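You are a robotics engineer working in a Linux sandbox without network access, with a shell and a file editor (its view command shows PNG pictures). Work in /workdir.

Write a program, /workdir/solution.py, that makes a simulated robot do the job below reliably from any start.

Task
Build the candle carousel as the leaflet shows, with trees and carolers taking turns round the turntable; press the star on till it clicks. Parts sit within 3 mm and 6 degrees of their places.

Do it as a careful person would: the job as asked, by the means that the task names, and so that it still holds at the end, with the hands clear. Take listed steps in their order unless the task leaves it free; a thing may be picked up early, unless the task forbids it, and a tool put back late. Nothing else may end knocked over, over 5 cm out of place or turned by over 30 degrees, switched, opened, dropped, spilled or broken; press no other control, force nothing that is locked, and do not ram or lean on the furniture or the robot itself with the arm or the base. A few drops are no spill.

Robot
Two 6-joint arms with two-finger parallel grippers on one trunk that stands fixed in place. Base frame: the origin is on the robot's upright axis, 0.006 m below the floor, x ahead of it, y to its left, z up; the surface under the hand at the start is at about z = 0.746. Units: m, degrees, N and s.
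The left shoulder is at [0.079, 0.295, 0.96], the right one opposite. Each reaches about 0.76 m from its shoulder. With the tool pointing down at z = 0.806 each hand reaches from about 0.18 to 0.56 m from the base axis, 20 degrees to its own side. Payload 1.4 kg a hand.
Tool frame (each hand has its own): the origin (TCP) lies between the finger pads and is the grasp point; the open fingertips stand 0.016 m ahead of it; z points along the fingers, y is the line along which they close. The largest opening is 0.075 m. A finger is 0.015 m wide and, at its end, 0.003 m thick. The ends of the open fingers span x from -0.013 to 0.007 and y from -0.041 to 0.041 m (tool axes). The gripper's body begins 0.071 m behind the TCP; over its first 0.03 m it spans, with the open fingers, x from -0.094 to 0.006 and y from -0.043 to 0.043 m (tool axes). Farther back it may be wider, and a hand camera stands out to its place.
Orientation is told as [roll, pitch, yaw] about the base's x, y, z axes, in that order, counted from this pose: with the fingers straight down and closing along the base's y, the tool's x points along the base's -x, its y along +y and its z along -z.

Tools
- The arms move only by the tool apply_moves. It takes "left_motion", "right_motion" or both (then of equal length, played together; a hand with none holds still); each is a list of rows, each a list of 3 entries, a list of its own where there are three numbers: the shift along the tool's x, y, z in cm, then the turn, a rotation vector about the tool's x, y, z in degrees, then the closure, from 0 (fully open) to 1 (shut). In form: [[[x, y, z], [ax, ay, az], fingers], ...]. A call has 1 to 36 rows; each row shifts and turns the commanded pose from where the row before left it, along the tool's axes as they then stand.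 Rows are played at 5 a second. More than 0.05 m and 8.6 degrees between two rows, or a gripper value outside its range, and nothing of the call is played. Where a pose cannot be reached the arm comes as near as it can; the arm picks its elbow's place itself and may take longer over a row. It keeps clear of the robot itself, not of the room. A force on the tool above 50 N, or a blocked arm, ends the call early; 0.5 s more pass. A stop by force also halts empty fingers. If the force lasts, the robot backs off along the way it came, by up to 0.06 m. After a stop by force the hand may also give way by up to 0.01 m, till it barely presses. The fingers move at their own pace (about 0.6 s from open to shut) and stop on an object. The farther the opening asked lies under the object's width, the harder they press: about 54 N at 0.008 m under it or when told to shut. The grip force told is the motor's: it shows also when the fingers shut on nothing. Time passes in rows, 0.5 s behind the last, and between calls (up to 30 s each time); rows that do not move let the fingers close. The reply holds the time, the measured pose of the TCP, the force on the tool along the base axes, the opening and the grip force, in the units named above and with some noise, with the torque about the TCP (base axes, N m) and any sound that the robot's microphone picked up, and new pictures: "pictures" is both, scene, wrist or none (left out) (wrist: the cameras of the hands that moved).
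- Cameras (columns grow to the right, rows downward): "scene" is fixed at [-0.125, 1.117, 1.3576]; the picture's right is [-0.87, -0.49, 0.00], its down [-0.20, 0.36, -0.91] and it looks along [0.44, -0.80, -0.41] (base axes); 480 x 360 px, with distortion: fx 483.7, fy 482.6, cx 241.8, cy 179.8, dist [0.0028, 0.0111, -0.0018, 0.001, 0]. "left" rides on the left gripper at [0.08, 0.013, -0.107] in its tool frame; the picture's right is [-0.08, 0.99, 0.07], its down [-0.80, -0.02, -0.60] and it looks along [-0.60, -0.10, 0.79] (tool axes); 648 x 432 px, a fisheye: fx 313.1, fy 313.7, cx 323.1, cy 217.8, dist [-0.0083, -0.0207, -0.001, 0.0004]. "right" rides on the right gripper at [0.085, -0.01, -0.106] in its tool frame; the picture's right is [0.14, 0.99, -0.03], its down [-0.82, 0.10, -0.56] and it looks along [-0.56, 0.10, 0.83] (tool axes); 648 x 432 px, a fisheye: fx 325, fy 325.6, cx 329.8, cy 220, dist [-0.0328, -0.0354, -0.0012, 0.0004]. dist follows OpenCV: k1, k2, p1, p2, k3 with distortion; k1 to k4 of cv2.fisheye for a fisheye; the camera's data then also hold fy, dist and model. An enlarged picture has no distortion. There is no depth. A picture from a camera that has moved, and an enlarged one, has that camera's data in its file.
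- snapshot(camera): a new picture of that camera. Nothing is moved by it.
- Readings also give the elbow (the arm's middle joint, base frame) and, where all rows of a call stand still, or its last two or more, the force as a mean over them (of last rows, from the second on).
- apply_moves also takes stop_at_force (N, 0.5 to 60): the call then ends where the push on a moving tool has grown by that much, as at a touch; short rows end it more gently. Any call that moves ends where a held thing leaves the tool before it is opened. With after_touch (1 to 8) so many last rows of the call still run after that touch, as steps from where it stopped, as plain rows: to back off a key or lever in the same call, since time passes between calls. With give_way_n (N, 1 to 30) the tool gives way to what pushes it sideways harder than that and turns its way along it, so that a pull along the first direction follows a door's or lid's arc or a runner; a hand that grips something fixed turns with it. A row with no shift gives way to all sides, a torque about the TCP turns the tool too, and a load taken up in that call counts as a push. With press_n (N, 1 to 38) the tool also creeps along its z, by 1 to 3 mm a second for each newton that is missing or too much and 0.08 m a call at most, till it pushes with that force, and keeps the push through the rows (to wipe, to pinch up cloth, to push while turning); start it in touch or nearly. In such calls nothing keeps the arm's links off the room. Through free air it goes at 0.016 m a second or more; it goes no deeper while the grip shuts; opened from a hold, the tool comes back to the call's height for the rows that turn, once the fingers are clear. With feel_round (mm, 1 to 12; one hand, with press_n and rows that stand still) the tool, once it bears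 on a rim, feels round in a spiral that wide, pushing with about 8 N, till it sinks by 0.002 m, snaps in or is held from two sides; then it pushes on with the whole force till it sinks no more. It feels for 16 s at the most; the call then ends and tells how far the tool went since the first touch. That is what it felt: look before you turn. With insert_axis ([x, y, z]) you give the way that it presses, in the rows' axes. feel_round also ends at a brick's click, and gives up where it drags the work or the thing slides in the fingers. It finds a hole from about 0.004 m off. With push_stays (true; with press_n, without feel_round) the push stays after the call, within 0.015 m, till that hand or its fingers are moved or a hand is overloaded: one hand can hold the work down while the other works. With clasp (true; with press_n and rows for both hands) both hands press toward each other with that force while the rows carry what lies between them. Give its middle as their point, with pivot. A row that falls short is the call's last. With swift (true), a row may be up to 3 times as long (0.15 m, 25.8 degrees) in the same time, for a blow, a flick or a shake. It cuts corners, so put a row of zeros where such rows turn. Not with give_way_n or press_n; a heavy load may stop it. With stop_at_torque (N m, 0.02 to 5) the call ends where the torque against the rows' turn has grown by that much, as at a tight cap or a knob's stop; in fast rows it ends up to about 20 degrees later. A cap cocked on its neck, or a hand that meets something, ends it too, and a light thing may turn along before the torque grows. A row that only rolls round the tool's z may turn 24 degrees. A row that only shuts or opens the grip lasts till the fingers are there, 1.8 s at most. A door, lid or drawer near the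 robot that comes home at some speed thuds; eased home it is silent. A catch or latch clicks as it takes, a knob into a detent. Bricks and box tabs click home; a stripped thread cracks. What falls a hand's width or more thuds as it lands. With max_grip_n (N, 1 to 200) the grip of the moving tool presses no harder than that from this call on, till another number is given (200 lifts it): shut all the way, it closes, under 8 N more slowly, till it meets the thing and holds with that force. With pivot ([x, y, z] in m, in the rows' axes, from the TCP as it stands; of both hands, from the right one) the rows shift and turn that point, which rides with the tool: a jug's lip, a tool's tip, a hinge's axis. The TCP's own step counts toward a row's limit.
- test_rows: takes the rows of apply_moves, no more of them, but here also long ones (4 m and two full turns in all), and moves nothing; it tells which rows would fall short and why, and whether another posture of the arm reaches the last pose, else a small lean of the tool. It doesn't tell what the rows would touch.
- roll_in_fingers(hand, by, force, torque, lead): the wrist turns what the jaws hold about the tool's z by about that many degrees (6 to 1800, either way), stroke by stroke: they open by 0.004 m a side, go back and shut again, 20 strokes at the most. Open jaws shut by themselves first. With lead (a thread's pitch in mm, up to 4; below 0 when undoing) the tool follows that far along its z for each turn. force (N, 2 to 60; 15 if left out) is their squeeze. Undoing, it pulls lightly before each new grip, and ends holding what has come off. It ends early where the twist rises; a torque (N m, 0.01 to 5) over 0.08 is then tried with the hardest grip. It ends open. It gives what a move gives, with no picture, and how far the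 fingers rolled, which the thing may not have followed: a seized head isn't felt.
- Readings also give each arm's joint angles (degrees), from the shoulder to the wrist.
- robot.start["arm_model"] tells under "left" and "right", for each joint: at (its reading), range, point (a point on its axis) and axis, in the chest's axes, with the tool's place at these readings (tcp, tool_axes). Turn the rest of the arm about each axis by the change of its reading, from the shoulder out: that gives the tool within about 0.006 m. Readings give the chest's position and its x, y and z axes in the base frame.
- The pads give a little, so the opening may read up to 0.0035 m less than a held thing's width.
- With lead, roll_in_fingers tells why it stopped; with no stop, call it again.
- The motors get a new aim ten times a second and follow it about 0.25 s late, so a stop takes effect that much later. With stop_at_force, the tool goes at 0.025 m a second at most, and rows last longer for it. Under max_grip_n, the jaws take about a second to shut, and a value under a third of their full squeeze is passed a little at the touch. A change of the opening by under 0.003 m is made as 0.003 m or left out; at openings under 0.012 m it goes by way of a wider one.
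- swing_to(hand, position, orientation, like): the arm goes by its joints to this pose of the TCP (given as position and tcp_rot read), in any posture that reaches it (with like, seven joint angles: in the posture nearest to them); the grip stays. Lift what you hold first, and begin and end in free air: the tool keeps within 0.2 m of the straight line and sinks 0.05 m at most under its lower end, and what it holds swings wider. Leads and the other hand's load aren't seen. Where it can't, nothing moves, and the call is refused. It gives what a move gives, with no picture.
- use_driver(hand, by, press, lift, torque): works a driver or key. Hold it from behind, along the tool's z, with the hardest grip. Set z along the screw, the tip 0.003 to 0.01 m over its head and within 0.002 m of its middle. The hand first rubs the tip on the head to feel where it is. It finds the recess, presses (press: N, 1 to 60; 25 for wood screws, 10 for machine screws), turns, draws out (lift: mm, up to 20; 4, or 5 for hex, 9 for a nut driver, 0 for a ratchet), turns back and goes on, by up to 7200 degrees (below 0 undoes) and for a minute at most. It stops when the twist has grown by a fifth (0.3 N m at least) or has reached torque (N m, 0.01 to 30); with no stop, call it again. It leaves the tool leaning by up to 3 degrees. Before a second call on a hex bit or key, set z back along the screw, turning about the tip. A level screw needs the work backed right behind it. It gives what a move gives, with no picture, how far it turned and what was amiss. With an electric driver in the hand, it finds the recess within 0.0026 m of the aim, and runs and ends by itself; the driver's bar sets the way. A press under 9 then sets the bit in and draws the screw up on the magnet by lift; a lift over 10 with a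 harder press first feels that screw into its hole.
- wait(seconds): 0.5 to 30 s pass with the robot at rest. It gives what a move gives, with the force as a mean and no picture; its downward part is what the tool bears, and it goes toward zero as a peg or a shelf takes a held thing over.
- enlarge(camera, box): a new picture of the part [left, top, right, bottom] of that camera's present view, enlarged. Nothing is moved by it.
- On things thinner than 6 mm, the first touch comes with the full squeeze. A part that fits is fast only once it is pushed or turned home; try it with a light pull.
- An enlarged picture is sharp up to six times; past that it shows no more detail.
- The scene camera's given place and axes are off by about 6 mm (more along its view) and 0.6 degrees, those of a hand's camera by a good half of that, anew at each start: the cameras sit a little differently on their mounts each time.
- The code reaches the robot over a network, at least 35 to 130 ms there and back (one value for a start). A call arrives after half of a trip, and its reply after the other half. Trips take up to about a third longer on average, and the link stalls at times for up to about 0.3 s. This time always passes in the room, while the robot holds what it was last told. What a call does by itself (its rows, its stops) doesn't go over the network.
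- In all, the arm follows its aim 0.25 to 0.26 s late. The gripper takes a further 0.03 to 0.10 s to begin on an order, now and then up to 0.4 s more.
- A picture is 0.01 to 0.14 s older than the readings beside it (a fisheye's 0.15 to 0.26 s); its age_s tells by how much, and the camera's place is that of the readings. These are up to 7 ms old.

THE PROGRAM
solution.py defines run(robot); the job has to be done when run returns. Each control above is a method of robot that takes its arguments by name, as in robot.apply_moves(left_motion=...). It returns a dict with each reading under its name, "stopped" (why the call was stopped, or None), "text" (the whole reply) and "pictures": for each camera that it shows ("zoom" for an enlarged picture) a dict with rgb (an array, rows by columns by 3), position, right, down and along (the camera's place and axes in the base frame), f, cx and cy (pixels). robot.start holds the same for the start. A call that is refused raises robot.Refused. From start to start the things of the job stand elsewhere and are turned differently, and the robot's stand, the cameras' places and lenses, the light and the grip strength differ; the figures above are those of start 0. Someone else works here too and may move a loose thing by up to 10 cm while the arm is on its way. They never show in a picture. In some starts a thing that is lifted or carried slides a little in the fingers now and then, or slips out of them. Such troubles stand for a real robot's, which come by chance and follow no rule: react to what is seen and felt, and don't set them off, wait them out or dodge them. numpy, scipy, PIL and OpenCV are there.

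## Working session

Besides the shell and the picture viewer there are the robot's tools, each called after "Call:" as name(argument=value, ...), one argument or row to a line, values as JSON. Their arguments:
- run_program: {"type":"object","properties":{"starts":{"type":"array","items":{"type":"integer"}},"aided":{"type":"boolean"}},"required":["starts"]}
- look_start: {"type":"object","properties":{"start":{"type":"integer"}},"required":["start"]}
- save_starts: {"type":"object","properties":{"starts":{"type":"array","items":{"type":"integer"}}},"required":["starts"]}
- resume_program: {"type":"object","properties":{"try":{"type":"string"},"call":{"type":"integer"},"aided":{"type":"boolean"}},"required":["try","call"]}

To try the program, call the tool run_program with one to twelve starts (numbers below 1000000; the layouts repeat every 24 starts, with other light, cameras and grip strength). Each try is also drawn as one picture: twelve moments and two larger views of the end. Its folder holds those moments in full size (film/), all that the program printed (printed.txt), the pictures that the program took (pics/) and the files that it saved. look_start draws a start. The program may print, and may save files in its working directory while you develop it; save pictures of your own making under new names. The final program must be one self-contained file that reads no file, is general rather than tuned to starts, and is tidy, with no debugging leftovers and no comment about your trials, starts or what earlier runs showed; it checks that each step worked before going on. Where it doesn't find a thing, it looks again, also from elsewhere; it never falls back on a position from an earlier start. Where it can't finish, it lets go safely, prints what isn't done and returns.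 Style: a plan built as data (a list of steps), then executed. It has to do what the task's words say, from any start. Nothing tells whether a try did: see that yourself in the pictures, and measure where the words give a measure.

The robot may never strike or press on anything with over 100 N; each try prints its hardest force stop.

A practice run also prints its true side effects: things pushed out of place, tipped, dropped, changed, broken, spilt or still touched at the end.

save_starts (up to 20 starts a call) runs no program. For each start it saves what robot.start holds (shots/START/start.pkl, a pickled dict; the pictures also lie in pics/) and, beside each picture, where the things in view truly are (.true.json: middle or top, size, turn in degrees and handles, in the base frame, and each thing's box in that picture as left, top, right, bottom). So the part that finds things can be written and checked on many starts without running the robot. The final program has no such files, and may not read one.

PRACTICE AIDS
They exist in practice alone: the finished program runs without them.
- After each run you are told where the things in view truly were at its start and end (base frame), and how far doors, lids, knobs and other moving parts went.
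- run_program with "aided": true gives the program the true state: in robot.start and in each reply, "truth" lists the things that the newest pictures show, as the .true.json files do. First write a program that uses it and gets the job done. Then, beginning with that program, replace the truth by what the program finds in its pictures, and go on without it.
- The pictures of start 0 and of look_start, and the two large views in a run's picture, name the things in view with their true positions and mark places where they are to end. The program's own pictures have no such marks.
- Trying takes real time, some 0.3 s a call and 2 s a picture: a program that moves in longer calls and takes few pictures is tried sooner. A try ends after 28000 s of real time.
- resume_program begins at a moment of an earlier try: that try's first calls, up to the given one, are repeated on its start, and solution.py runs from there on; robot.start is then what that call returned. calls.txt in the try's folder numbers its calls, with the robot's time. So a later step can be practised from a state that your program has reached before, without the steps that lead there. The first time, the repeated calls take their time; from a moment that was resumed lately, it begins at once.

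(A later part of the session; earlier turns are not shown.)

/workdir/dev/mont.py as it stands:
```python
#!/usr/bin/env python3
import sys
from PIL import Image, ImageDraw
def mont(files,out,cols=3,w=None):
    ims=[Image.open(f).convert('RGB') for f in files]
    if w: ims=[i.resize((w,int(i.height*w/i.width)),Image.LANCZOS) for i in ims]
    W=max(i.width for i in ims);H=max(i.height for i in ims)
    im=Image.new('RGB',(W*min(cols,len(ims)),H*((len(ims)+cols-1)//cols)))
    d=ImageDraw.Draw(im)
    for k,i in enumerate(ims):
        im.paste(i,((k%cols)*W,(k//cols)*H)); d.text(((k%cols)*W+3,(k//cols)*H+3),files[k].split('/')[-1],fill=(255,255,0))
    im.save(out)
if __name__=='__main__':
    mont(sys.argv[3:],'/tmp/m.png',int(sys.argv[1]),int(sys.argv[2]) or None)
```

View /tmp/m.png

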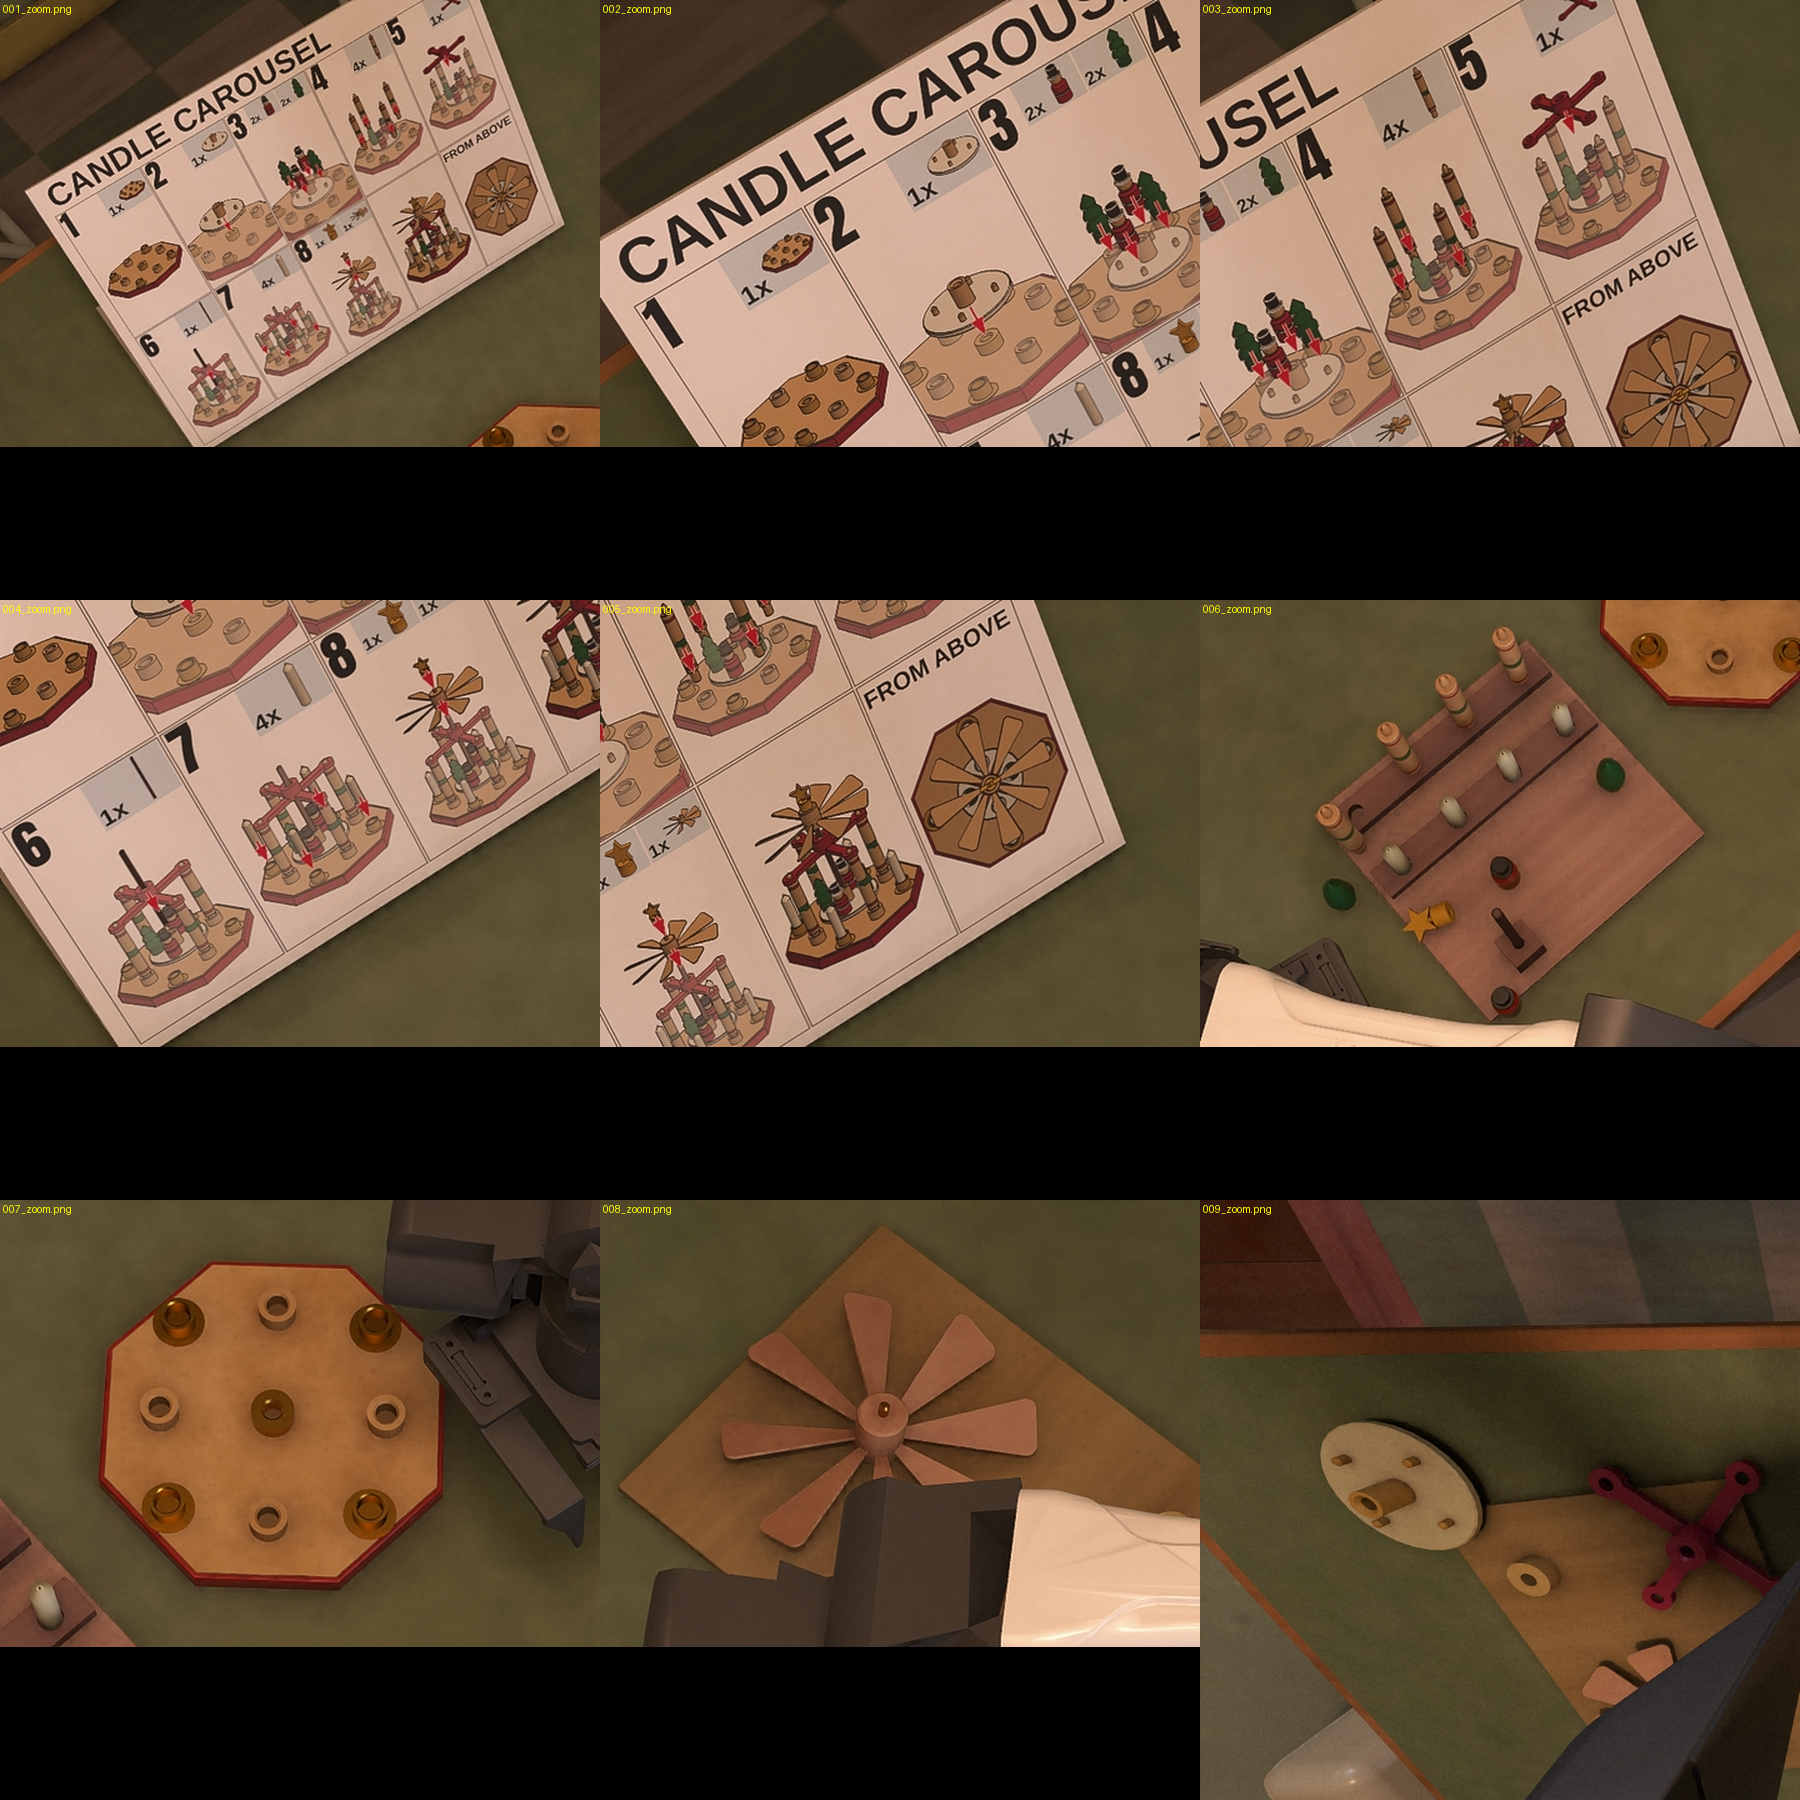

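```bash
cd /workdir; cat > dev/xlib.py <<'E'
import numpy as np, pickle, time, os
from scipy.spatial.transform import Rotation as Rot
R0=np.diag([-1.,1,-1])
def rpy(a): return Rot.from_euler('xyz',a,degrees=True).as_matrix()@R0
def orient(yaw,tilt,roll=0): return Rot.from_euler('xyz',[roll,-tilt,yaw],degrees=True).as_matrix()@R0
class X:
    def __init__(s,robot):
        s.r=robot; s.last=robot.start; s.log=[('start',{},robot.start,None)]
        s.cmd={h:s.meas(h) for h in('left','right')}; s.g={'left':0,'right':0}
    def meas(s,h): return np.array(s.last[h+'_position']),rpy(s.last[h+'_tcp_rot'])
    def call(s,name,**k):
        t=time.time(); r=getattr(s.r,name)(**k)
        if 'left_position' in r: s.last=r
        r['wall']=time.time()-t
        s.log.append((name,k,r,{h:(p.copy(),R.copy()) for h,(p,R) in s.cmd.items()})); return r
    def rows(s,h,poses,step=0.03,ang=7):
        p,R=s.cmd[h]; out=[]
        for q,Q in poses:
            q=np.array(q,float); rv=Rot.from_matrix(R.T@Q).as_rotvec()
            n=int(max(1,np.ceil(np.linalg.norm(q-p)/step),np.ceil(np.degrees(np.linalg.norm(rv))/ang)))
            d=(q-p)/n
            for i in range(n):
                out.append([(R.T@d*100).tolist(),np.degrees(rv/n).tolist(),s.g[h]])
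                R=R@Rot.from_rotvec(rv/n).as_matrix()
            p=q
        s.cmd[h]=(p,R); return out
    def path(s,h,poses,step=0.03,ang=7,**k):
        rows=s.rows(h,poses,step,ang)
        while rows:
            r=s.call('apply_moves',**{h+'_motion':rows[:36]},**k); rows=rows[36:]
            if r['stopped']: print('STOP',r['text']); break
        return r
    def go(s,h,p,R=None,**k): return s.path(h,[(p,s.cmd[h][1] if R is None else R)],**k)
    def show(s,h,tag=''):
        p,R=s.meas(h); c,C=s.cmd[h]
        print(tag,h,'t',s.last['time'],'cmd',c.round(4),'err',((p-c)*1000).round(1),np.degrees(Rot.from_matrix(R@C.T).as_rotvec()).round(1),'F',s.last[h+'_contact_force'],s.last[h+'_joint angles'],'wall %.2f'%s.last.get('wall',0))
    def save(s): pickle.dump(s.log,open('log.pkl','wb'))
E
cat > solution.py <<'E'
import sys; sys.path.insert(0,'/workdir/dev')
from xlib import *
def run(robot):
    x=X(robot); print(os.getcwd(), os.cpu_count())
    h='right'
    for i in range(3):
        x.go(h,x.cmd[h][0]); x.show(h,'zero')
    print(x.last['text'])
    P=np.array([0.40,-0.05,0.88]); R=orient(30,0)
    x.go(h,P,R); x.show(h,'go')
    for i in range(2):
        x.go(h,P); x.show(h,'zero')
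    for ax in range(3):
        for d in [1,2,3,4,6,8,10,8,6,4,2,0,-2,-4,-6,-8,-10,-6,-2,0]:
            q=P.copy(); q[ax]+=d/1000; x.go(h,q); x.show(h,'ax%d %d'%(ax,d))
    r=x.call('wait',seconds=3); x.show(h,'wait'); print(r['text'])
    r=x.call('snapshot',camera='right'); print(r['text'],r['wall'])
    r=x.call('enlarge',camera='right',box=[162,108,486,324]); print(r['text'],r['wall'])
    r=x.call('test_rows',right_motion=[[[-30,0,0],[0,0,0],0]]); print(r)
    x.save()
E
```

```text
(no output)
```

Call:
run_program(
  starts=[0],
)

```text
start 0: the program ran to its end; ended at 59 s after 70 calls; force stops 0; side effects: none; picture: runs/005_start0/film.png
truly, at the start (base frame, m): carousel base middle [0.488, 0.005, 0.762], turned -83.0 degrees; carousel turntable middle [0.326, -0.424, 0.768], turned 42.0 degrees; green fir tree middle [0.41, 0.41, 0.774], turned 41.0 degrees; red caroler middle [0.312, 0.33, 0.778], turned 40.0 degrees; green fir tree middle [0.366, 0.155, 0.781], turned -83.0 degrees; red caroler middle [0.33, 0.282, 0.778], turned 74.0 degrees; carousel pillar middle [0.464, 0.35, 0.819], turned -34.0 degrees; carousel candle middle [0.402, 0.342, 0.788], turned -60.0 degrees; carousel pillar middle [0.45, 0.286, 0.819], turned 11.0 degrees; carousel candle middle [0.388, 0.274, 0.788], turned -7.0 degrees; carousel pillar middle [0.48, 0.231, 0.819], turned -39.0 degrees; carousel candle middle [0.418, 0.223, 0.788], turned -130.0 degrees; carousel pillar middle [0.488, 0.171, 0.819], turned -83.0 degrees; carousel candle middle [0.426, 0.163, 0.788], turned -83.0 degrees; carousel cross middle [0.356, -0.237, 0.765], turned 98.0 degrees; carousel spindle middle [0.287, 0.296, 0.833], turned -159.0 degrees
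truly, at the end (base frame, m): carousel base middle [0.488, 0.005, 0.762], turned -83.0 degrees; carousel turntable middle [0.326, -0.424, 0.768], turned 42.0 degrees; green fir tree middle [0.41, 0.41, 0.774], turned 41.0 degrees; red caroler middle [0.312, 0.33, 0.778], turned 40.0 degrees; green fir tree middle [0.366, 0.155, 0.781], turned -83.0 degrees; red caroler middle [0.33, 0.282, 0.778], turned 74.0 degrees; carousel pillar middle [0.464, 0.35, 0.819], turned -34.0 degrees; carousel candle middle [0.402, 0.342, 0.788], turned -60.0 degrees; carousel pillar middle [0.45, 0.286, 0.819], turned 11.0 degrees; carousel candle middle [0.388, 0.274, 0.788], turned -7.0 degrees; carousel pillar middle [0.48, 0.231, 0.819], turned -39.0 degrees; carousel candle middle [0.418, 0.223, 0.788], turned -130.0 degrees; carousel pillar middle [0.488, 0.171, 0.819], turned -83.0 degrees; carousel candle middle [0.426, 0.163, 0.788], turned -83.0 degrees; carousel cross middle [0.356, -0.237, 0.765], turned 98.0 degrees; carousel spindle middle [0.287, 0.296, 0.833], turned -159.0 degrees
0.50
ax2 -4 right t 50.4 cmd [ 0.4   -0.05   0.876] err [1.1 0.1 3.1] [ 0.  -0.4  0.1] F [0.7, -0.5, 0.2] [35.7, 47.2, 0.0, 61.0, 71.5, 90.2, 5.7] wall 0.49
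ax2 -6 right t 51.2 cmd [ 0.4   -0.05   0.874] err [1.6 0.4 3.8] [ 0.  -0.4  0.1] F [-0.1, -0.5, 1.3] [35.7, 47.3, 0.0, 61.1, 71.2, 90.2, 5.7] wall 0.49
ax2 -8 right t 52.0 cmd [ 0.4   -0.05   0.872] err [0.6 0.2 2.6] [-0.1 -0.3  0.1] F [-0.7, -0.4, 0.0] [35.8, 47.4, 0.0, 61.6, 70.7, 90.2, 5.7] wall 0.65
ax2 -10 right t 52.9 cmd [ 0.4  -0.05  0.87] err [1.1 0.2 3.1] [ 0.  -0.4  0.1] F [-0.1, 0.3, 0.8] [35.8, 47.4, 0.0, 62.1, 70.2, 90.2, 5.7] wall 0.52
ax2 -6 right t 53.7 cmd [ 0.4   -0.05   0.874] err [ 0.2 -0.2 -0.2] [-0.1 -0.2  0.1] F [-1.2, -0.6, -0.4] [35.8, 47.4, 0.0, 61.9, 70.6, 90.2, 5.7] wall 0.55
ax2 -2 right t 54.5 cmd [ 0.4   -0.05   0.878] err [ 0.1  0.  -0.2] [-0.1 -0.2  0.1] F [1.5, 0.7, -0.1] [35.8, 47.3, 0.0, 61.2, 71.4, 90.2, 5.7] wall 0.48
ax2 0 right t 55.3 cmd [ 0.4  -0.05  0.88] err [ 0.4 -0.1 -1.6] [-0.1 -0.2  0.1] F [-0.7, -0.2, -0.3] [35.8, 47.3, 0.0, 61.0, 71.5, 90.2, 5.7] wall 0.47
wait right t 59.0 cmd [ 0.4  -0.05  0.88] err [ 0.4 -0.1 -1.6] [-0.1 -0.2  0.1] F [0.2, -0.1, 0.2] [35.8, 47.3, 0.0, 61.0, 71.5, 90.2, 5.7] wall 1.99
time: 59.0
left_position: [0.3233, 0.2258, 0.9658]
left_tcp_rot: [0.2, 0.4, 0.1]
left_contact_force: [-0.4, -1.2, 0.0]
left_mean force: [0.07, 0.05, -0.01]
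left_torque: [0.04, -0.03, -0.01]
left_opening: 0.075
left_grip_force: 0.0
left_joint angles: [13.6, 10.0, 0.0, 96.9, 73.4, 90.1, 13.6]
left_elbow: [0.124, 0.2839, 1.2202]
right_position: [0.4004, -0.0501, 0.8784]
right_tcp_rot: [-0.2, -0.1, 30.1]
right_contact_force: [0.2, -0.1, 0.2]
right_mean force: [-0.34, -0.46, -0.33]
right_torque: [0.01, -0.01, 0.0]
right_opening: 0.075
right_grip_force: 0.0
right_joint angles: [35.8, 47.3, 0.0, 61.0, 71.5, 90.2, 5.7]
right_elbow: [0.2341, -0.175, 1.1392]
chest position: [-0.0001, -0.0002, 0.9599]
chest axes: [[1.0, 0.0, 0.0], [0.0, 1.0, 0.0], [0.0, 0.0, 1.0]]
taken 0.9114017486572266
1.71 times; it has an f, cx and cy of its own 0.6893150806427002
{'stopped': None, 'text': 'right hand would fall short: row 1 (row 1: joint 4 at its end (1 is at the shoulder); short by 0.258 m and 0.0 degrees; no clear posture reaches the last pose from here)', 'right hand would fall short': 'row 1 (row 1: joint 4 at its end (1 is at the shoulder); short by 0.258 m and 0.0 degrees; no clear posture reaches the last pose from here)', 'pictures': {}, 'wall': 0.3436281681060791}
```

```bash
cd /workdir; d=$(ls -d runs/* | tail -1); ls $d $d/pics; cat $d/printed.txt
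```

```text
runs/005_start0:
calls.txt
film
film.png
log.pkl
pics
printed.txt
solution.py

runs/005_start0/pics:
000_left.json
000_left.png
000_right.json
000_right.png
000_scene.json
000_scene.png
078_right.json
078_right.png
079_zoom.json
079_zoom.png
/workdir/runs/005_start0 2
zero right t 0.8 cmd [ 0.2682 -0.0553  0.9658] err [0. 0. 0.] [0. 0. 0.] F [0.5, 0.4, -0.4] [44.2, 17.3, 0.0, 87.7, 74.8, 90.1, 44.1] wall 0.49
zero right t 1.6 cmd [ 0.2682 -0.0553  0.9658] err [0. 0. 0.] [0. 0. 0.] F [-0.7, -0.2, 0.2] [44.2, 17.3, 0.0, 87.7, 74.8, 90.1, 44.1] wall 0.47
zero right t 2.5 cmd [ 0.2682 -0.0553  0.9658] err [0. 0. 0.] [0. 0. 0.] F [-0.8, 0.5, -0.3] [44.2, 17.3, 0.0, 87.7, 74.8, 90.1, 44.1] wall 0.50
time: 2.5
left_position: [0.3233, 0.2257, 0.9658]
left_tcp_rot: [0.2, 0.4, 0.0]
left_contact_force: [-0.5, -0.6, 0.1]
left_mean force: [-0.07, -0.23, 0.0]
left_torque: [0.01, 0.05, -0.01]
left_opening: 0.075
left_grip_force: 0.0
left_joint angles: [13.6, 10.0, 0.0, 96.9, 73.4, 90.1, 13.6]
left_elbow: [0.124, 0.2839, 1.2202]
right_position: [0.2682, -0.0553, 0.9658]
right_tcp_rot: [0.0, -0.2, 0.1]
right_contact_force: [-0.8, 0.5, -0.3]
right_mean force: [-0.43, -0.16, -0.15]
right_torque: [-0.02, 0.0, 0.0]
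right_opening: 0.075
right_grip_force: 0.0
right_joint angles: [44.2, 17.3, 0.0, 87.7, 74.8, 90.1, 44.1]
right_elbow: [0.1308, -0.2311, 1.212]
right joints allow a turn about the tool's z of: [70.0, -170.0]
chest position: [-0.0001, -0.0002, 0.9599]
chest axes: [[1.0, 0.0, 0.0], [0.0, 1.0, 0.0], [0.0, 0.0, 1.0]]
go right t 4.3 cmd [ 0.4  -0.05  0.88] err [-0.9  0.3  1.7] [ 0.2 -0.5  0.1] F [-3.3, -1.0, -0.8] [35.9, 46.6, 0.0, 61.5, 71.4, 90.2, 5.9] wall 1.06
zero right t 5.1 cmd [ 0.4  -0.05  0.88] err [-0.5  0.8  2.1] [ 0.3 -0.7  0.1] F [-1.4, -0.8, 0.4] [35.9, 46.6, 0.0, 61.4, 71.4, 90.2, 5.9] wall 0.44
zero right t 5.9 cmd [ 0.4  -0.05  0.88] err [-0.5  0.8  2.1] [ 0.3 -0.7  0.1] F [-1.1, -1.2, -0.1] [35.9, 46.6, 0.0, 61.4, 71.4, 90.2, 5.9] wall 0.70
ax0 1 right t 6.8 cmd [ 0.401 -0.05   0.88 ] err [-0.7  0.5  2.1] [ 0.1 -0.5  0.1] F [-3.6, -1.3, -0.8] [35.9, 46.9, 0.0, 60.9, 71.8, 90.2, 5.8] wall 0.46
ax0 2 right t 7.6 cmd [ 0.402 -0.05   0.88 ] err [-0.3  1.2  1.2] [ 0.1 -0.5  0.1] F [-1.2, -0.4, 0.3] [35.8, 47.4, 0.0, 60.2, 72.0, 90.2, 5.7] wall 0.48
ax0 3 right t 8.4 cmd [ 0.403 -0.05   0.88 ] err [-1.3  1.3  1.3] [ 0.1 -0.5  0.1] F [-0.6, -0.8, -0.1] [35.8, 47.3, 0.0, 60.2, 71.9, 90.2, 5.8] wall 0.49
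ax0 4 right t 9.2 cmd [ 0.404 -0.05   0.88 ] err [-1.5  0.8  1.6] [ 0.1 -0.5  0.1] F [-1.2, -0.3, 0.7] [35.7, 47.5, 0.0, 60.0, 72.1, 90.2, 5.6] wall 0.54
ax0 6 right t 10.0 cmd [ 0.406 -0.05   0.88 ] err [-0.3  0.6  0.5] [ 0.1 -0.5 -0. ] F [-1.1, -0.9, 0.2] [35.4, 48.2, 0.0, 58.9, 72.4, 90.2, 5.4] wall 0.56
ax0 8 right t 10.9 cmd [ 0.408 -0.05   0.88 ] err [-0.6  0.3  0.9] [ 0.1 -0.5 -0. ] F [-1.0, -1.3, -0.3] [35.3, 48.7, 0.0, 58.0, 72.9, 90.2, 5.3] wall 0.54
ax0 10 right t 11.7 cmd [ 0.41 -0.05  0.88] err [-1.1  1.6  1.5] [ 0.  -0.4 -0. ] F [-3.8, -2.4, -0.5] [35.3, 49.3, 0.0, 56.7, 73.6, 90.2, 5.3] wall 0.68
ax0 8 right t 12.5 cmd [ 0.408 -0.05   0.88 ] err [-0.   1.  -0.1] [-0.1 -0.3 -0. ] F [0.4, 1.3, -0.2] [35.3, 49.3, 0.0, 57.2, 73.3, 90.2, 5.3] wall 0.51
ax0 6 right t 13.3 cmd [ 0.406 -0.05   0.88 ] err [-1.3 -0.5 -2.5] [-0.5  0.3  0.1] F [2.1, 1.5, -0.4] [35.4, 49.1, 0.0, 58.1, 73.2, 90.2, 5.3] wall 0.56
ax0 4 right t 14.1 cmd [ 0.404 -0.05   0.88 ] err [-0.6 -1.1 -2.7] [-0.5  0.3  0.1] F [0.9, 2.0, -0.5] [35.5, 48.7, 0.0, 59.0, 72.8, 90.2, 5.3] wall 0.56
ax0 2 right t 15.0 cmd [ 0.402 -0.05   0.88 ] err [-0.9 -1.3 -2.1] [-0.3  0.2  0.2] F [3.0, 1.7, 0.1] [35.6, 47.9, 0.0, 60.2, 72.2, 90.2, 5.4] wall 0.59
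ax0 0 right t 15.8 cmd [ 0.4  -0.05  0.88] err [ 0.2 -1.6 -1.9] [-0.3  0.2  0.2] F [3.3, 2.5, 0.1] [35.7, 47.5, 0.0, 60.8, 72.0, 90.2, 5.5] wall 0.56
ax0 -2 right t 16.7 cmd [ 0.398 -0.05   0.88 ] err [-1.2 -3.  -3. ] [-0.6  0.4  0.1] F [-1.2, -1.0, -0.1] [35.7, 47.0, 0.0, 62.1, 71.6, 90.2, 5.6] wall 0.64
ax0 -4 right t 17.5 cmd [ 0.396 -0.05   0.88 ] err [-0.3 -1.9 -1.9] [-0.5  0.2  0.1] F [3.9, 2.9, 0.0] [35.9, 46.7, 0.0, 62.4, 71.4, 90.2, 5.8] wall 0.79
ax0 -6 right t 18.4 cmd [ 0.394 -0.05   0.88 ] err [ 0.9 -1.8 -1.8] [-0.3  0.2  0.1] F [3.4, 2.5, -0.5] [36.0, 46.3, 0.0, 62.9, 71.1, 90.2, 5.9] wall 0.60
ax0 -8 right t 19.2 cmd [ 0.392 -0.05   0.88 ] err [ 0.1 -1.5 -1.5] [-0.5  0.2  0.1] F [1.9, 0.7, 0.7] [36.2, 45.8, 0.0, 63.7, 70.9, 90.2, 6.1] wall 0.58
ax0 -10 right t 20.0 cmd [ 0.39 -0.05  0.88] err [ 0.6 -0.7 -1.8] [-0.3  0.2  0.1] F [3.6, 2.2, -1.1] [36.4, 45.5, 0.0, 64.4, 70.5, 90.2, 6.3] wall 0.57
ax0 -6 right t 20.8 cmd [ 0.394 -0.05   0.88 ] err [1.  0.2 1.5] [ 0.1 -0.5 -0.1] F [-2.5, -2.8, 0.2] [36.2, 45.6, 0.0, 63.3, 70.7, 90.2, 6.2] wall 0.60
ax0 -2 right t 21.6 cmd [ 0.398 -0.05   0.88 ] err [-0.4  1.2  1.6] [ 0.  -0.4 -0.1] F [-1.9, -1.1, -0.4] [36.1, 46.5, 0.0, 61.8, 71.3, 90.2, 6.1] wall 0.57
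ax0 0 right t 22.5 cmd [ 0.4  -0.05  0.88] err [-0.7  1.5  0.9] [ 0.  -0.4 -0. ] F [-2.9, -2.2, -1.4] [36.0, 46.9, 0.0, 61.1, 71.6, 90.2, 6.0] wall 0.55
ax1 1 right t 23.3 cmd [ 0.4   -0.049  0.88 ] err [-1.   2.2  1.6] [ 0.1 -0.5  0.2] F [-0.2, -0.8, 0.8] [36.2, 47.0, 0.0, 60.8, 71.7, 90.2, 6.0] wall 0.69
ax1 2 right t 24.1 cmd [ 0.4   -0.048  0.88 ] err [-0.5  0.5  1.1] [ 0.  -0.4  0.1] F [-1.0, -0.2, -1.1] [36.1, 47.2, 0.0, 60.6, 71.8, 90.2, 6.0] wall 0.54
ax1 3 right t 24.9 cmd [ 0.4   -0.047  0.88 ] err [0.2 1.2 1.8] [ 0.1 -0.5  0.1] F [-0.2, 0.2, -0.1] [36.2, 47.5, 0.0, 59.9, 72.1, 90.2, 6.1] wall 0.58
ax1 4 right t 25.7 cmd [ 0.4   -0.046  0.88 ] err [0.9 0.7 1.1] [ 0.1 -0.5  0.1] F [-0.3, -0.5, -0.7] [36.2, 47.7, 0.0, 59.6, 72.1, 90.2, 6.1] wall 0.56
ax1 6 right t 26.6 cmd [ 0.4   -0.044  0.88 ] err [ 1.2 -0.1  1.6] [ 0.2 -0.6  0.1] F [0.2, -0.3, -0.7] [36.3, 48.0, 0.0, 59.0, 72.4, 90.2, 6.2] wall 0.58
ax1 8 right t 27.4 cmd [ 0.4   -0.042  0.88 ] err [ 1.6 -0.9  1.5] [ 0.1 -0.5  0.1] F [-1.4, -0.6, -0.4] [36.4, 48.4, 0.0, 58.4, 72.8, 90.2, 6.3] wall 0.54
ax1 10 right t 28.2 cmd [ 0.4  -0.04  0.88] err [ 1.8 -1.3  1. ] [ 0.2 -0.5  0.1] F [0.0, -0.9, -0.3] [36.6, 48.7, 0.0, 57.9, 72.9, 90.2, 6.5] wall 0.54
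ax1 8 right t 29.0 cmd [ 0.4   -0.042  0.88 ] err [2.4 0.6 1.5] [ 0.2 -0.6 -0. ] F [1.1, 1.1, -0.3] [36.5, 48.6, 0.0, 57.9, 72.8, 90.2, 6.4] wall 0.84
ax1 6 right t 29.9 cmd [ 0.4   -0.044  0.88 ] err [1.7 1.1 0. ] [-0.  -0.4 -0. ] F [0.2, 0.5, 0.5] [36.4, 48.7, 0.0, 58.2, 72.9, 90.2, 6.4] wall 0.57
ax1 4 right t 30.7 cmd [ 0.4   -0.046  0.88 ] err [-0.2  0.5 -2.4] [-0.3  0.2  0. ] F [1.6, 0.1, 1.0] [36.3, 48.6, 0.0, 58.9, 72.8, 90.2, 6.3] wall 0.57
ax1 2 right t 31.5 cmd [ 0.4   -0.048  0.88 ] err [-1.7  0.8 -1.7] [-0.5  0.2  0. ] F [0.7, 0.6, -0.4] [36.2, 48.0, 0.0, 59.9, 72.5, 90.2, 6.2] wall 0.52
ax1 0 right t 32.3 cmd [ 0.4  -0.05  0.88] err [-1.7  1.4 -2.3] [-0.3  0.2  0. ] F [2.1, 2.0, -0.1] [36.1, 47.7, 0.0, 60.6, 72.1, 90.2, 6.0] wall 0.57
ax1 -2 right t 33.1 cmd [ 0.4   -0.052  0.88 ] err [-1.4  0.7 -2.6] [-0.3  0.2  0.1] F [1.9, 2.3, 0.1] [35.8, 47.3, 0.0, 61.3, 71.7, 90.2, 5.7] wall 0.53
ax1 -4 right t 34.0 cmd [ 0.4   -0.054  0.88 ] err [-1.8  0.4 -2.5] [-0.5  0.2  0. ] F [0.7, 1.4, -0.6] [35.6, 47.0, 0.0, 62.0, 71.5, 90.2, 5.5] wall 0.52
ax1 -6 right t 34.8 cmd [ 0.4   -0.056  0.88 ] err [-1.9 -0.1 -2. ] [-0.4  0.2  0. ] F [0.6, 1.6, -0.3] [35.3, 46.5, 0.0, 62.6, 71.3, 90.2, 5.3] wall 0.72
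ax1 -8 right t 35.6 cmd [ 0.4   -0.058  0.88 ] err [-2.5 -0.1 -2.2] [-0.5  0.3  0.1] F [0.9, 0.3, -0.2] [35.2, 46.1, 0.0, 63.4, 71.0, 90.2, 5.1] wall 0.56
ax1 -10 right t 36.4 cmd [ 0.4  -0.06  0.88] err [-2.3  0.2 -1.9] [-0.4  0.2  0.1] F [3.2, 2.3, -0.4] [35.0, 45.8, 0.0, 63.9, 70.8, 90.2, 4.9] wall 0.55
ax1 -6 right t 37.2 cmd [ 0.4   -0.056  0.88 ] err [ 0.4 -0.4  1.5] [ 0.  -0.4  0.2] F [0.8, -0.5, -0.3] [35.2, 45.8, 0.0, 62.9, 70.9, 90.2, 5.0] wall 0.56
ax1 -2 right t 38.1 cmd [ 0.4   -0.052  0.88 ] err [ 1.6 -1.3  1.6] [ 0.1 -0.5  0.1] F [-1.5, -1.6, 0.0] [35.4, 46.6, 0.0, 61.6, 71.4, 90.2, 5.3] wall 0.56
ax1 0 right t 38.9 cmd [ 0.4  -0.05  0.88] err [ 1.  -0.8  1.3] [ 0.1 -0.5  0.1] F [-2.0, -1.2, -0.3] [35.7, 46.9, 0.0, 61.1, 71.6, 90.2, 5.5] wall 0.59
ax2 1 right t 39.7 cmd [ 0.4   -0.05   0.881] err [ 1.6 -0.6  0.6] [ 0.  -0.4  0.1] F [-1.7, -0.6, 0.6] [35.6, 47.1, 0.0, 60.6, 71.8, 90.2, 5.5] wall 0.53
ax2 2 right t 40.5 cmd [ 0.4   -0.05   0.882] err [ 1.7 -0.2  1. ] [ 0.1 -0.5  0.1] F [0.1, 0.1, -1.1] [35.7, 47.1, 0.0, 60.3, 72.1, 90.2, 5.6] wall 0.69
ax2 3 right t 41.4 cmd [ 0.4   -0.05   0.883] err [ 1.6 -0.7  0.1] [ 0.  -0.4  0.1] F [-0.2, -0.6, 0.5] [35.7, 47.1, 0.0, 60.3, 72.2, 90.2, 5.6] wall 0.47
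ax2 4 right t 42.2 cmd [ 0.4   -0.05   0.884] err [ 1.4 -1.4  0.3] [-0.1 -0.3 -0. ] F [-2.9, -1.4, -0.4] [35.6, 47.1, 0.0, 60.0, 72.7, 90.2, 5.6] wall 0.49
ax2 6 right t 43.0 cmd [ 0.4   -0.05   0.886] err [1.5 0.4 1.1] [ 0.1 -0.5  0.1] F [1.5, 1.0, -0.5] [35.7, 47.1, 0.0, 59.5, 73.0, 90.2, 5.7] wall 0.52
ax2 8 right t 43.8 cmd [ 0.4   -0.05   0.888] err [1.  0.4 0.2] [-0.  -0.4  0.1] F [-0.3, -0.9, -0.9] [35.8, 47.1, 0.0, 59.2, 73.4, 90.2, 5.7] wall 0.48
ax2 10 right t 44.6 cmd [ 0.4  -0.05  0.89] err [-0.1 -0.5 -1.3] [-0.1 -0.2  0.1] F [-0.2, 0.3, -0.1] [35.8, 47.0, 0.0, 59.2, 73.7, 90.2, 5.7] wall 0.49
ax2 8 right t 45.5 cmd [ 0.4   -0.05   0.888] err [1.2 0.3 0.9] [ 0.  -0.4  0.1] F [0.2, 0.1, 0.4] [35.8, 47.1, 0.0, 59.0, 73.5, 90.2, 5.7] wall 0.48
ax2 6 right t 46.3 cmd [ 0.4   -0.05   0.886] err [1.  0.6 2.2] [ 0.  -0.4  0.1] F [2.8, 1.1, 0.6] [35.8, 47.1, 0.0, 59.2, 73.4, 90.2, 5.7] wall 0.68
ax2 4 right t 47.1 cmd [ 0.4   -0.05   0.884] err [1.2 0.1 2.5] [-0.  -0.4  0.1] F [-0.4, -0.2, -0.3] [35.7, 47.1, 0.0, 59.5, 73.1, 90.2, 5.7] wall 0.49
ax2 2 right t 47.9 cmd [ 0.4   -0.05   0.882] err [ 0.2 -0.7  1.5] [-0.1 -0.2  0.1] F [0.5, -0.2, 0.8] [35.7, 47.2, 0.0, 60.1, 72.7, 90.2, 5.7] wall 0.49
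ax2 0 right t 48.8 cmd [ 0.4  -0.05  0.88] err [ 0.  -0.7  1.1] [-0.2 -0.1  0. ] F [-0.4, -0.3, -0.8] [35.7, 47.2, 0.0, 60.6, 72.2, 90.2, 5.7] wall 0.48
ax2 -2 right t 49.6 cmd [ 0.4   -0.05   0.878] err [1.  0.1 3. ] [-0.  -0.4  0.1] F [-0.4, 1.0, 0.7] [35.7, 47.2, 0.0, 60.6, 71.9, 90.2, 5.7] wall 0.50
ax2 -4 right t 50.4 cmd [ 0.4   -0.05   0.876] err [1.1 0.1 3.1] [ 0.  -0.4  0.1] F [0.7, -0.5, 0.2] [35.7, 47.2, 0.0, 61.0, 71.5, 90.2, 5.7] wall 0.49
ax2 -6 right t 51.2 cmd [ 0.4   -0.05   0.874] err [1.6 0.4 3.8] [ 0.  -0.4  0.1] F [-0.1, -0.5, 1.3] [35.7, 47.3, 0.0, 61.1, 71.2, 90.2, 5.7] wall 0.49
ax2 -8 right t 52.0 cmd [ 0.4   -0.05   0.872] err [0.6 0.2 2.6] [-0.1 -0.3  0.1] F [-0.7, -0.4, 0.0] [35.8, 47.4, 0.0, 61.6, 70.7, 90.2, 5.7] wall 0.65
ax2 -10 right t 52.9 cmd [ 0.4  -0.05  0.87] err [1.1 0.2 3.1] [ 0.  -0.4  0.1] F [-0.1, 0.3, 0.8] [35.8, 47.4, 0.0, 62.1, 70.2, 90.2, 5.7] wall 0.52
ax2 -6 right t 53.7 cmd [ 0.4   -0.05   0.874] err [ 0.2 -0.2 -0.2] [-0.1 -0.2  0.1] F [-1.2, -0.6, -0.4] [35.8, 47.4, 0.0, 61.9, 70.6, 90.2, 5.7] wall 0.55
ax2 -2 right t 54.5 cmd [ 0.4   -0.05   0.878] err [ 0.1  0.  -0.2] [-0.1 -0.2  0.1] F [1.5, 0.7, -0.1] [35.8, 47.3, 0.0, 61.2, 71.4, 90.2, 5.7] wall 0.48
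ax2 0 right t 55.3 cmd [ 0.4  -0.05  0.88] err [ 0.4 -0.1 -1.6] [-0.1 -0.2  0.1] F [-0.7, -0.2, -0.3] [35.8, 47.3, 0.0, 61.0, 71.5, 90.2, 5.7] wall 0.47
wait right t 59.0 cmd [ 0.4  -0.05  0.88] err [ 0.4 -0.1 -1.6] [-0.1 -0.2  0.1] F [0.2, -0.1, 0.2] [35.8, 47.3, 0.0, 61.0, 71.5, 90.2, 5.7] wall 1.99
time: 59.0
left_position: [0.3233, 0.2258, 0.9658]
left_tcp_rot: [0.2, 0.4, 0.1]
left_contact_force: [-0.4, -1.2, 0.0]
left_mean force: [0.07, 0.05, -0.01]
left_torque: [0.04, -0.03, -0.01]
left_opening: 0.075
left_grip_force: 0.0
left_joint angles: [13.6, 10.0, 0.0, 96.9, 73.4, 90.1, 13.6]
left_elbow: [0.124, 0.2839, 1.2202]
right_position: [0.4004, -0.0501, 0.8784]
right_tcp_rot: [-0.2, -0.1, 30.1]
right_contact_force: [0.2, -0.1, 0.2]
right_mean force: [-0.34, -0.46, -0.33]
right_torque: [0.01, -0.01, 0.0]
right_opening: 0.075
right_grip_force: 0.0
right_joint angles: [35.8, 47.3, 0.0, 61.0, 71.5, 90.2, 5.7]
right_elbow: [0.2341, -0.175, 1.1392]
chest position: [-0.0001, -0.0002, 0.9599]
chest axes: [[1.0, 0.0, 0.0], [0.0, 1.0, 0.0], [0.0, 0.0, 1.0]]
taken 0.9114017486572266
1.71 times; it has an f, cx and cy of its own 0.6893150806427002
{'stopped': None, 'text': 'right hand would fall short: row 1 (row 1: joint 4 at its end (1 is at the shoulder); short by 0.258 m and 0.0 degrees; no clear posture reaches the last pose from here)', 'right hand would fall short': 'row 1 (row 1: joint 4 at its end (1 is at the shoulder); short by 0.258 m and 0.0 degrees; no clear posture reaches the last pose from here)', 'pictures': {}, 'wall': 0.3436281681060791}
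```

```bash
cd /workdir; cat >> dev/xlib.py <<'E'
def proj(pic,P):
    d=(np.atleast_2d(P)-pic['position'])@np.array([pic['right'],pic['down'],pic['along']]).T
    r=np.hypot(d[:,0],d[:,1])+1e-12
    if pic.get('model')=='fisheye':
        t=np.arctan2(r,d[:,2]); k=pic['dist']; m=t*(1+k[0]*t**2+k[1]*t**4+k[2]*t**6+k[3]*t**8)/r
    else: m=1/d[:,2]
    return np.c_[pic['cx']+pic['f']*m*d[:,0],pic['cy']+pic.get('fy',pic['f'])*m*d[:,1]]
def zoom(x,h,pic,P,rad):
    u,v=proj(pic,np.array(P))[0]; w=rad/np.linalg.norm(np.array(P)-pic['position'])*pic['f']
    b=[int(max(0,u-w)),int(max(0,v-w)),int(min(647,u+w)),int(min(431,v+w))]
    try: r=x.call('enlarge',camera=h,box=b); print(len(x.log)-1,b,r['text'],r['pictures']['zoom']['rgb'].shape)
    except x.r.Refused as e: print('refused',b,e)
def snap(x,h): return x.call('snapshot',camera=h)['pictures'][h]
E
cat > solution.py <<'E'
import sys; sys.path.insert(0,'/workdir/dev')
from xlib import *
def run(robot):
    x=X(robot)
    h='left'
    x.go(h,[0.30,0.20,0.95],orient(0,0)); x.go(h,[0.285,0.205,0.82],orient(0,0)); p=snap(x,h)
    zoom(x,h,p,[0.29,0.235,0.76],0.04); zoom(x,h,p,[0.33,0.282,0.778],0.04); zoom(x,h,p,[0.366,0.155,0.78],0.04);zoom(x,h,p,[0.287,0.296,0.78],0.05)
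    x.go(h,[0.30,0.20,0.95],orient(0,0));x.go(h,[0.38,0.19,0.95],orient(-20,30)); x.go(h,[0.40,0.19,0.87],orient(-20,40)); x.show(h); p=snap(x,h)
    zoom(x,h,p,[0.488,0.171,0.82],0.08); zoom(x,h,p,[0.488,0.171,0.87],0.03); zoom(x,h,p,[0.426,0.163,0.79],0.045); zoom(x,h,p,[0.366,0.155,0.78],0.04);zoom(x,h,p,[0.388,0.274,0.788],0.05);zoom(x,h,p,[0.45,0.286,0.82],0.08)
    x.go(h,[0.38,0.19,0.98],orient(-20,20)); x.go(h,[0.33,0.35,1.0],orient(0,0))
    h='right'
    x.go(h,[0.33,-0.42,0.93],orient(0,0));x.go(h,[0.35,-0.42,0.84],orient(0,0)); p=snap(x,h); zoom(x,h,p,[0.326,-0.424,0.77],0.06)
    x.go(h,[0.39,-0.24,0.85],orient(0,0)); p=snap(x,h); zoom(x,h,p,[0.356,-0.237,0.765],0.09);zoom(x,h,p,[0.356,-0.237,0.765],0.03); zoom(x,h,p,[0.326,-0.424,0.77],0.06)
    x.go(h,[0.47,-0.26,0.85],orient(0,20)); p=snap(x,h); zoom(x,h,p,[0.52,-0.26,0.765],0.1);zoom(x,h,p,[0.52,-0.26,0.775],0.04)
    x.go(h,[0.40,-0.05,0.86],orient(30,20)); x.go(h,[0.40,-0.05,0.81],orient(30,40)); x.show(h); p=snap(x,h); zoom(x,h,p,[0.488,0.005,0.77],0.11); zoom(x,h,p,[0.488,0.005,0.77],0.04); zoom(x,h,p,[0.40,0.0,0.77],0.04);zoom(x,h,p,[0.356,-0.237,0.765],0.08)
    x.go(h,[0.50,0.01,0.90],orient(30,15)); x.show(h); p=snap(x,h); zoom(x,h,p,[0.488,0.005,0.77],0.12); zoom(x,h,p,[0.488,0.005,0.77],0.03); zoom(x,h,p,[0.42,-0.02,0.77],0.04)
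    x.save()
E
```

```text
(no output)
```

Call:
run_program(
  starts=[0],
)

```text
start 0: the program ran to its end; ended at 28 s after 44 calls; force stops 0; side effects: none; picture: runs/006_start0/film.png
truly, at the start (base frame, m): carousel base middle [0.488, 0.005, 0.762], turned -83.0 degrees; carousel turntable middle [0.326, -0.424, 0.768], turned 42.0 degrees; green fir tree middle [0.41, 0.41, 0.774], turned 41.0 degrees; red caroler middle [0.312, 0.33, 0.778], turned 40.0 degrees; green fir tree middle [0.366, 0.155, 0.781], turned -83.0 degrees; red caroler middle [0.33, 0.282, 0.778], turned 74.0 degrees; carousel pillar middle [0.464, 0.35, 0.819], turned -34.0 degrees; carousel candle middle [0.402, 0.342, 0.788], turned -60.0 degrees; carousel pillar middle [0.45, 0.286, 0.819], turned 11.0 degrees; carousel candle middle [0.388, 0.274, 0.788], turned -7.0 degrees; carousel pillar middle [0.48, 0.231, 0.819], turned -39.0 degrees; carousel candle middle [0.418, 0.223, 0.788], turned -130.0 degrees; carousel pillar middle [0.488, 0.171, 0.819], turned -83.0 degrees; carousel candle middle [0.426, 0.163, 0.788], turned -83.0 degrees; carousel cross middle [0.356, -0.237, 0.765], turned 98.0 degrees; carousel spindle middle [0.287, 0.296, 0.833], turned -159.0 degrees
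truly, at the end (base frame, m): carousel base middle [0.488, 0.005, 0.762], turned -83.0 degrees; carousel turntable middle [0.326, -0.424, 0.768], turned 42.0 degrees; green fir tree middle [0.41, 0.41, 0.774], turned 41.0 degrees; red caroler middle [0.312, 0.33, 0.778], turned 40.0 degrees; green fir tree middle [0.366, 0.155, 0.781], turned -83.0 degrees; red caroler middle [0.33, 0.282, 0.778], turned 74.0 degrees; carousel pillar middle [0.464, 0.35, 0.819], turned -34.0 degrees; carousel candle middle [0.402, 0.342, 0.788], turned -60.0 degrees; carousel pillar middle [0.45, 0.286, 0.819], turned 11.0 degrees; carousel candle middle [0.388, 0.274, 0.788], turned -7.0 degrees; carousel pillar middle [0.48, 0.231, 0.819], turned -39.0 degrees; carousel candle middle [0.418, 0.223, 0.788], turned -130.0 degrees; carousel pillar middle [0.488, 0.171, 0.819], turned -83.0 degrees; carousel candle middle [0.426, 0.163, 0.788], turned -83.0 degrees; carousel cross middle [0.356, -0.237, 0.765], turned 98.0 degrees; carousel spindle middle [0.287, 0.296, 0.833], turned -159.0 degrees
4 [316, 92, 447, 223] 4.40 times; it has an f, cx and cy of its own (648, 648, 3)
5 [392, 166, 513, 287] 4.22 times; it has an f, cx and cy of its own (648, 648, 3)
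6 [213, 215, 322, 324] 5.44 times; it has an f, cx and cy of its own (648, 648, 3)
7 [404, 87, 570, 253] 2.36 times; it has an f, cx and cy of its own (648, 648, 3)
 left t 7.9 cmd [0.4  0.19 0.87] err [ 1.1 -2.5  3. ] [-0.1  0.   0. ] F [0.4, -1.0, 0.8] [17.8, 1.6, 0.0, 135.4, 3.0, 88.6, -1.6] wall 0.94
12 [248, 66, 462, 280] 2.61 times; it has an f, cx and cy of its own (648, 648, 3)
13 [314, 198, 399, 283] 7.38 times; it has an f, cx and cy of its own (648, 648, 3)
14 [236, 29, 377, 170] 3.68 times; it has an f, cx and cy of its own (648, 648, 3)
15 [167, 0, 311, 107] 3.17 times; it has an f, cx and cy of its own (648, 648, 3)
16 [384, 0, 581, 110] 1.07 times; it has an f, cx and cy of its own (648, 648, 3)
17 [387, 0, 647, 258] 0.87 times; it has an f, cx and cy of its own (648, 648, 3)
23 [219, 30, 426, 238] 2.57 times; it has an f, cx and cy of its own (648, 648, 3)
26 [186, 0, 482, 258] 1.56 times; it has an f, cx and cy of its own (648, 648, 3)
27 [285, 61, 384, 159] 5.63 times; it has an f, cx and cy of its own (648, 648, 3)
28 [3, 0, 156, 146] 1.06 times; it has an f, cx and cy of its own (648, 648, 3)
31 [168, 38, 455, 325] 1.77 times; it has an f, cx and cy of its own (648, 648, 3)
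32 [251, 133, 370, 251] 5.21 times; it has an f, cx and cy of its own (648, 648, 3)
 right t 24.6 cmd [ 0.4  -0.05  0.81] err [ 0.5 -1.  -2.2] [ 0.1  0.5 -0.4] F [2.1, 1.4, -1.1] [37.4, 23.9, 0.0, 125.5, -8.8, 94.8, 6.3] wall 0.81
36 [168, 78, 459, 369] 1.83 times; it has an f, cx and cy of its own (648, 648, 3)
37 [261, 170, 367, 276] 5.96 times; it has an f, cx and cy of its own (648, 648, 3)
38 [324, 120, 470, 265] 3.97 times; it has an f, cx and cy of its own (648, 648, 3)
39 [0, 0, 198, 201] 0.96 times; it has an f, cx and cy of its own (648, 648, 3)
 right t 27.2 cmd [0.5  0.01 0.9 ] err [-6.  -2.7 -2.8] [ 1.1 -1.8  0.2] F [-1.8, -1.6, 1.5] [35.4, 67.1, 0.0, 18.8, 77.1, 91.5, 4.9] wall 1.23
42 [158, 0, 497, 255] 1.30 times; it has an f, cx and cy of its own (648, 648, 3)
43 [285, 43, 370, 128] 6.07 times; it has an f, cx and cy of its own (648, 648, 3)
44 [302, 0, 427, 56] 4.05 times; it has an f, cx and cy of its own (648, 648, 3)
```

```bash
cd /workdir; d=$(ls -d runs/* | tail -1); dev/mont.py 4 500 $(ls $d/pics/*.png | tail -n +4 | head -12); cp /tmp/m.png /tmp/m1.png;  dev/mont.py 4 500 $(ls $d/pics/*zoom.png | tail -n +11)
```

```text
(no output)
```

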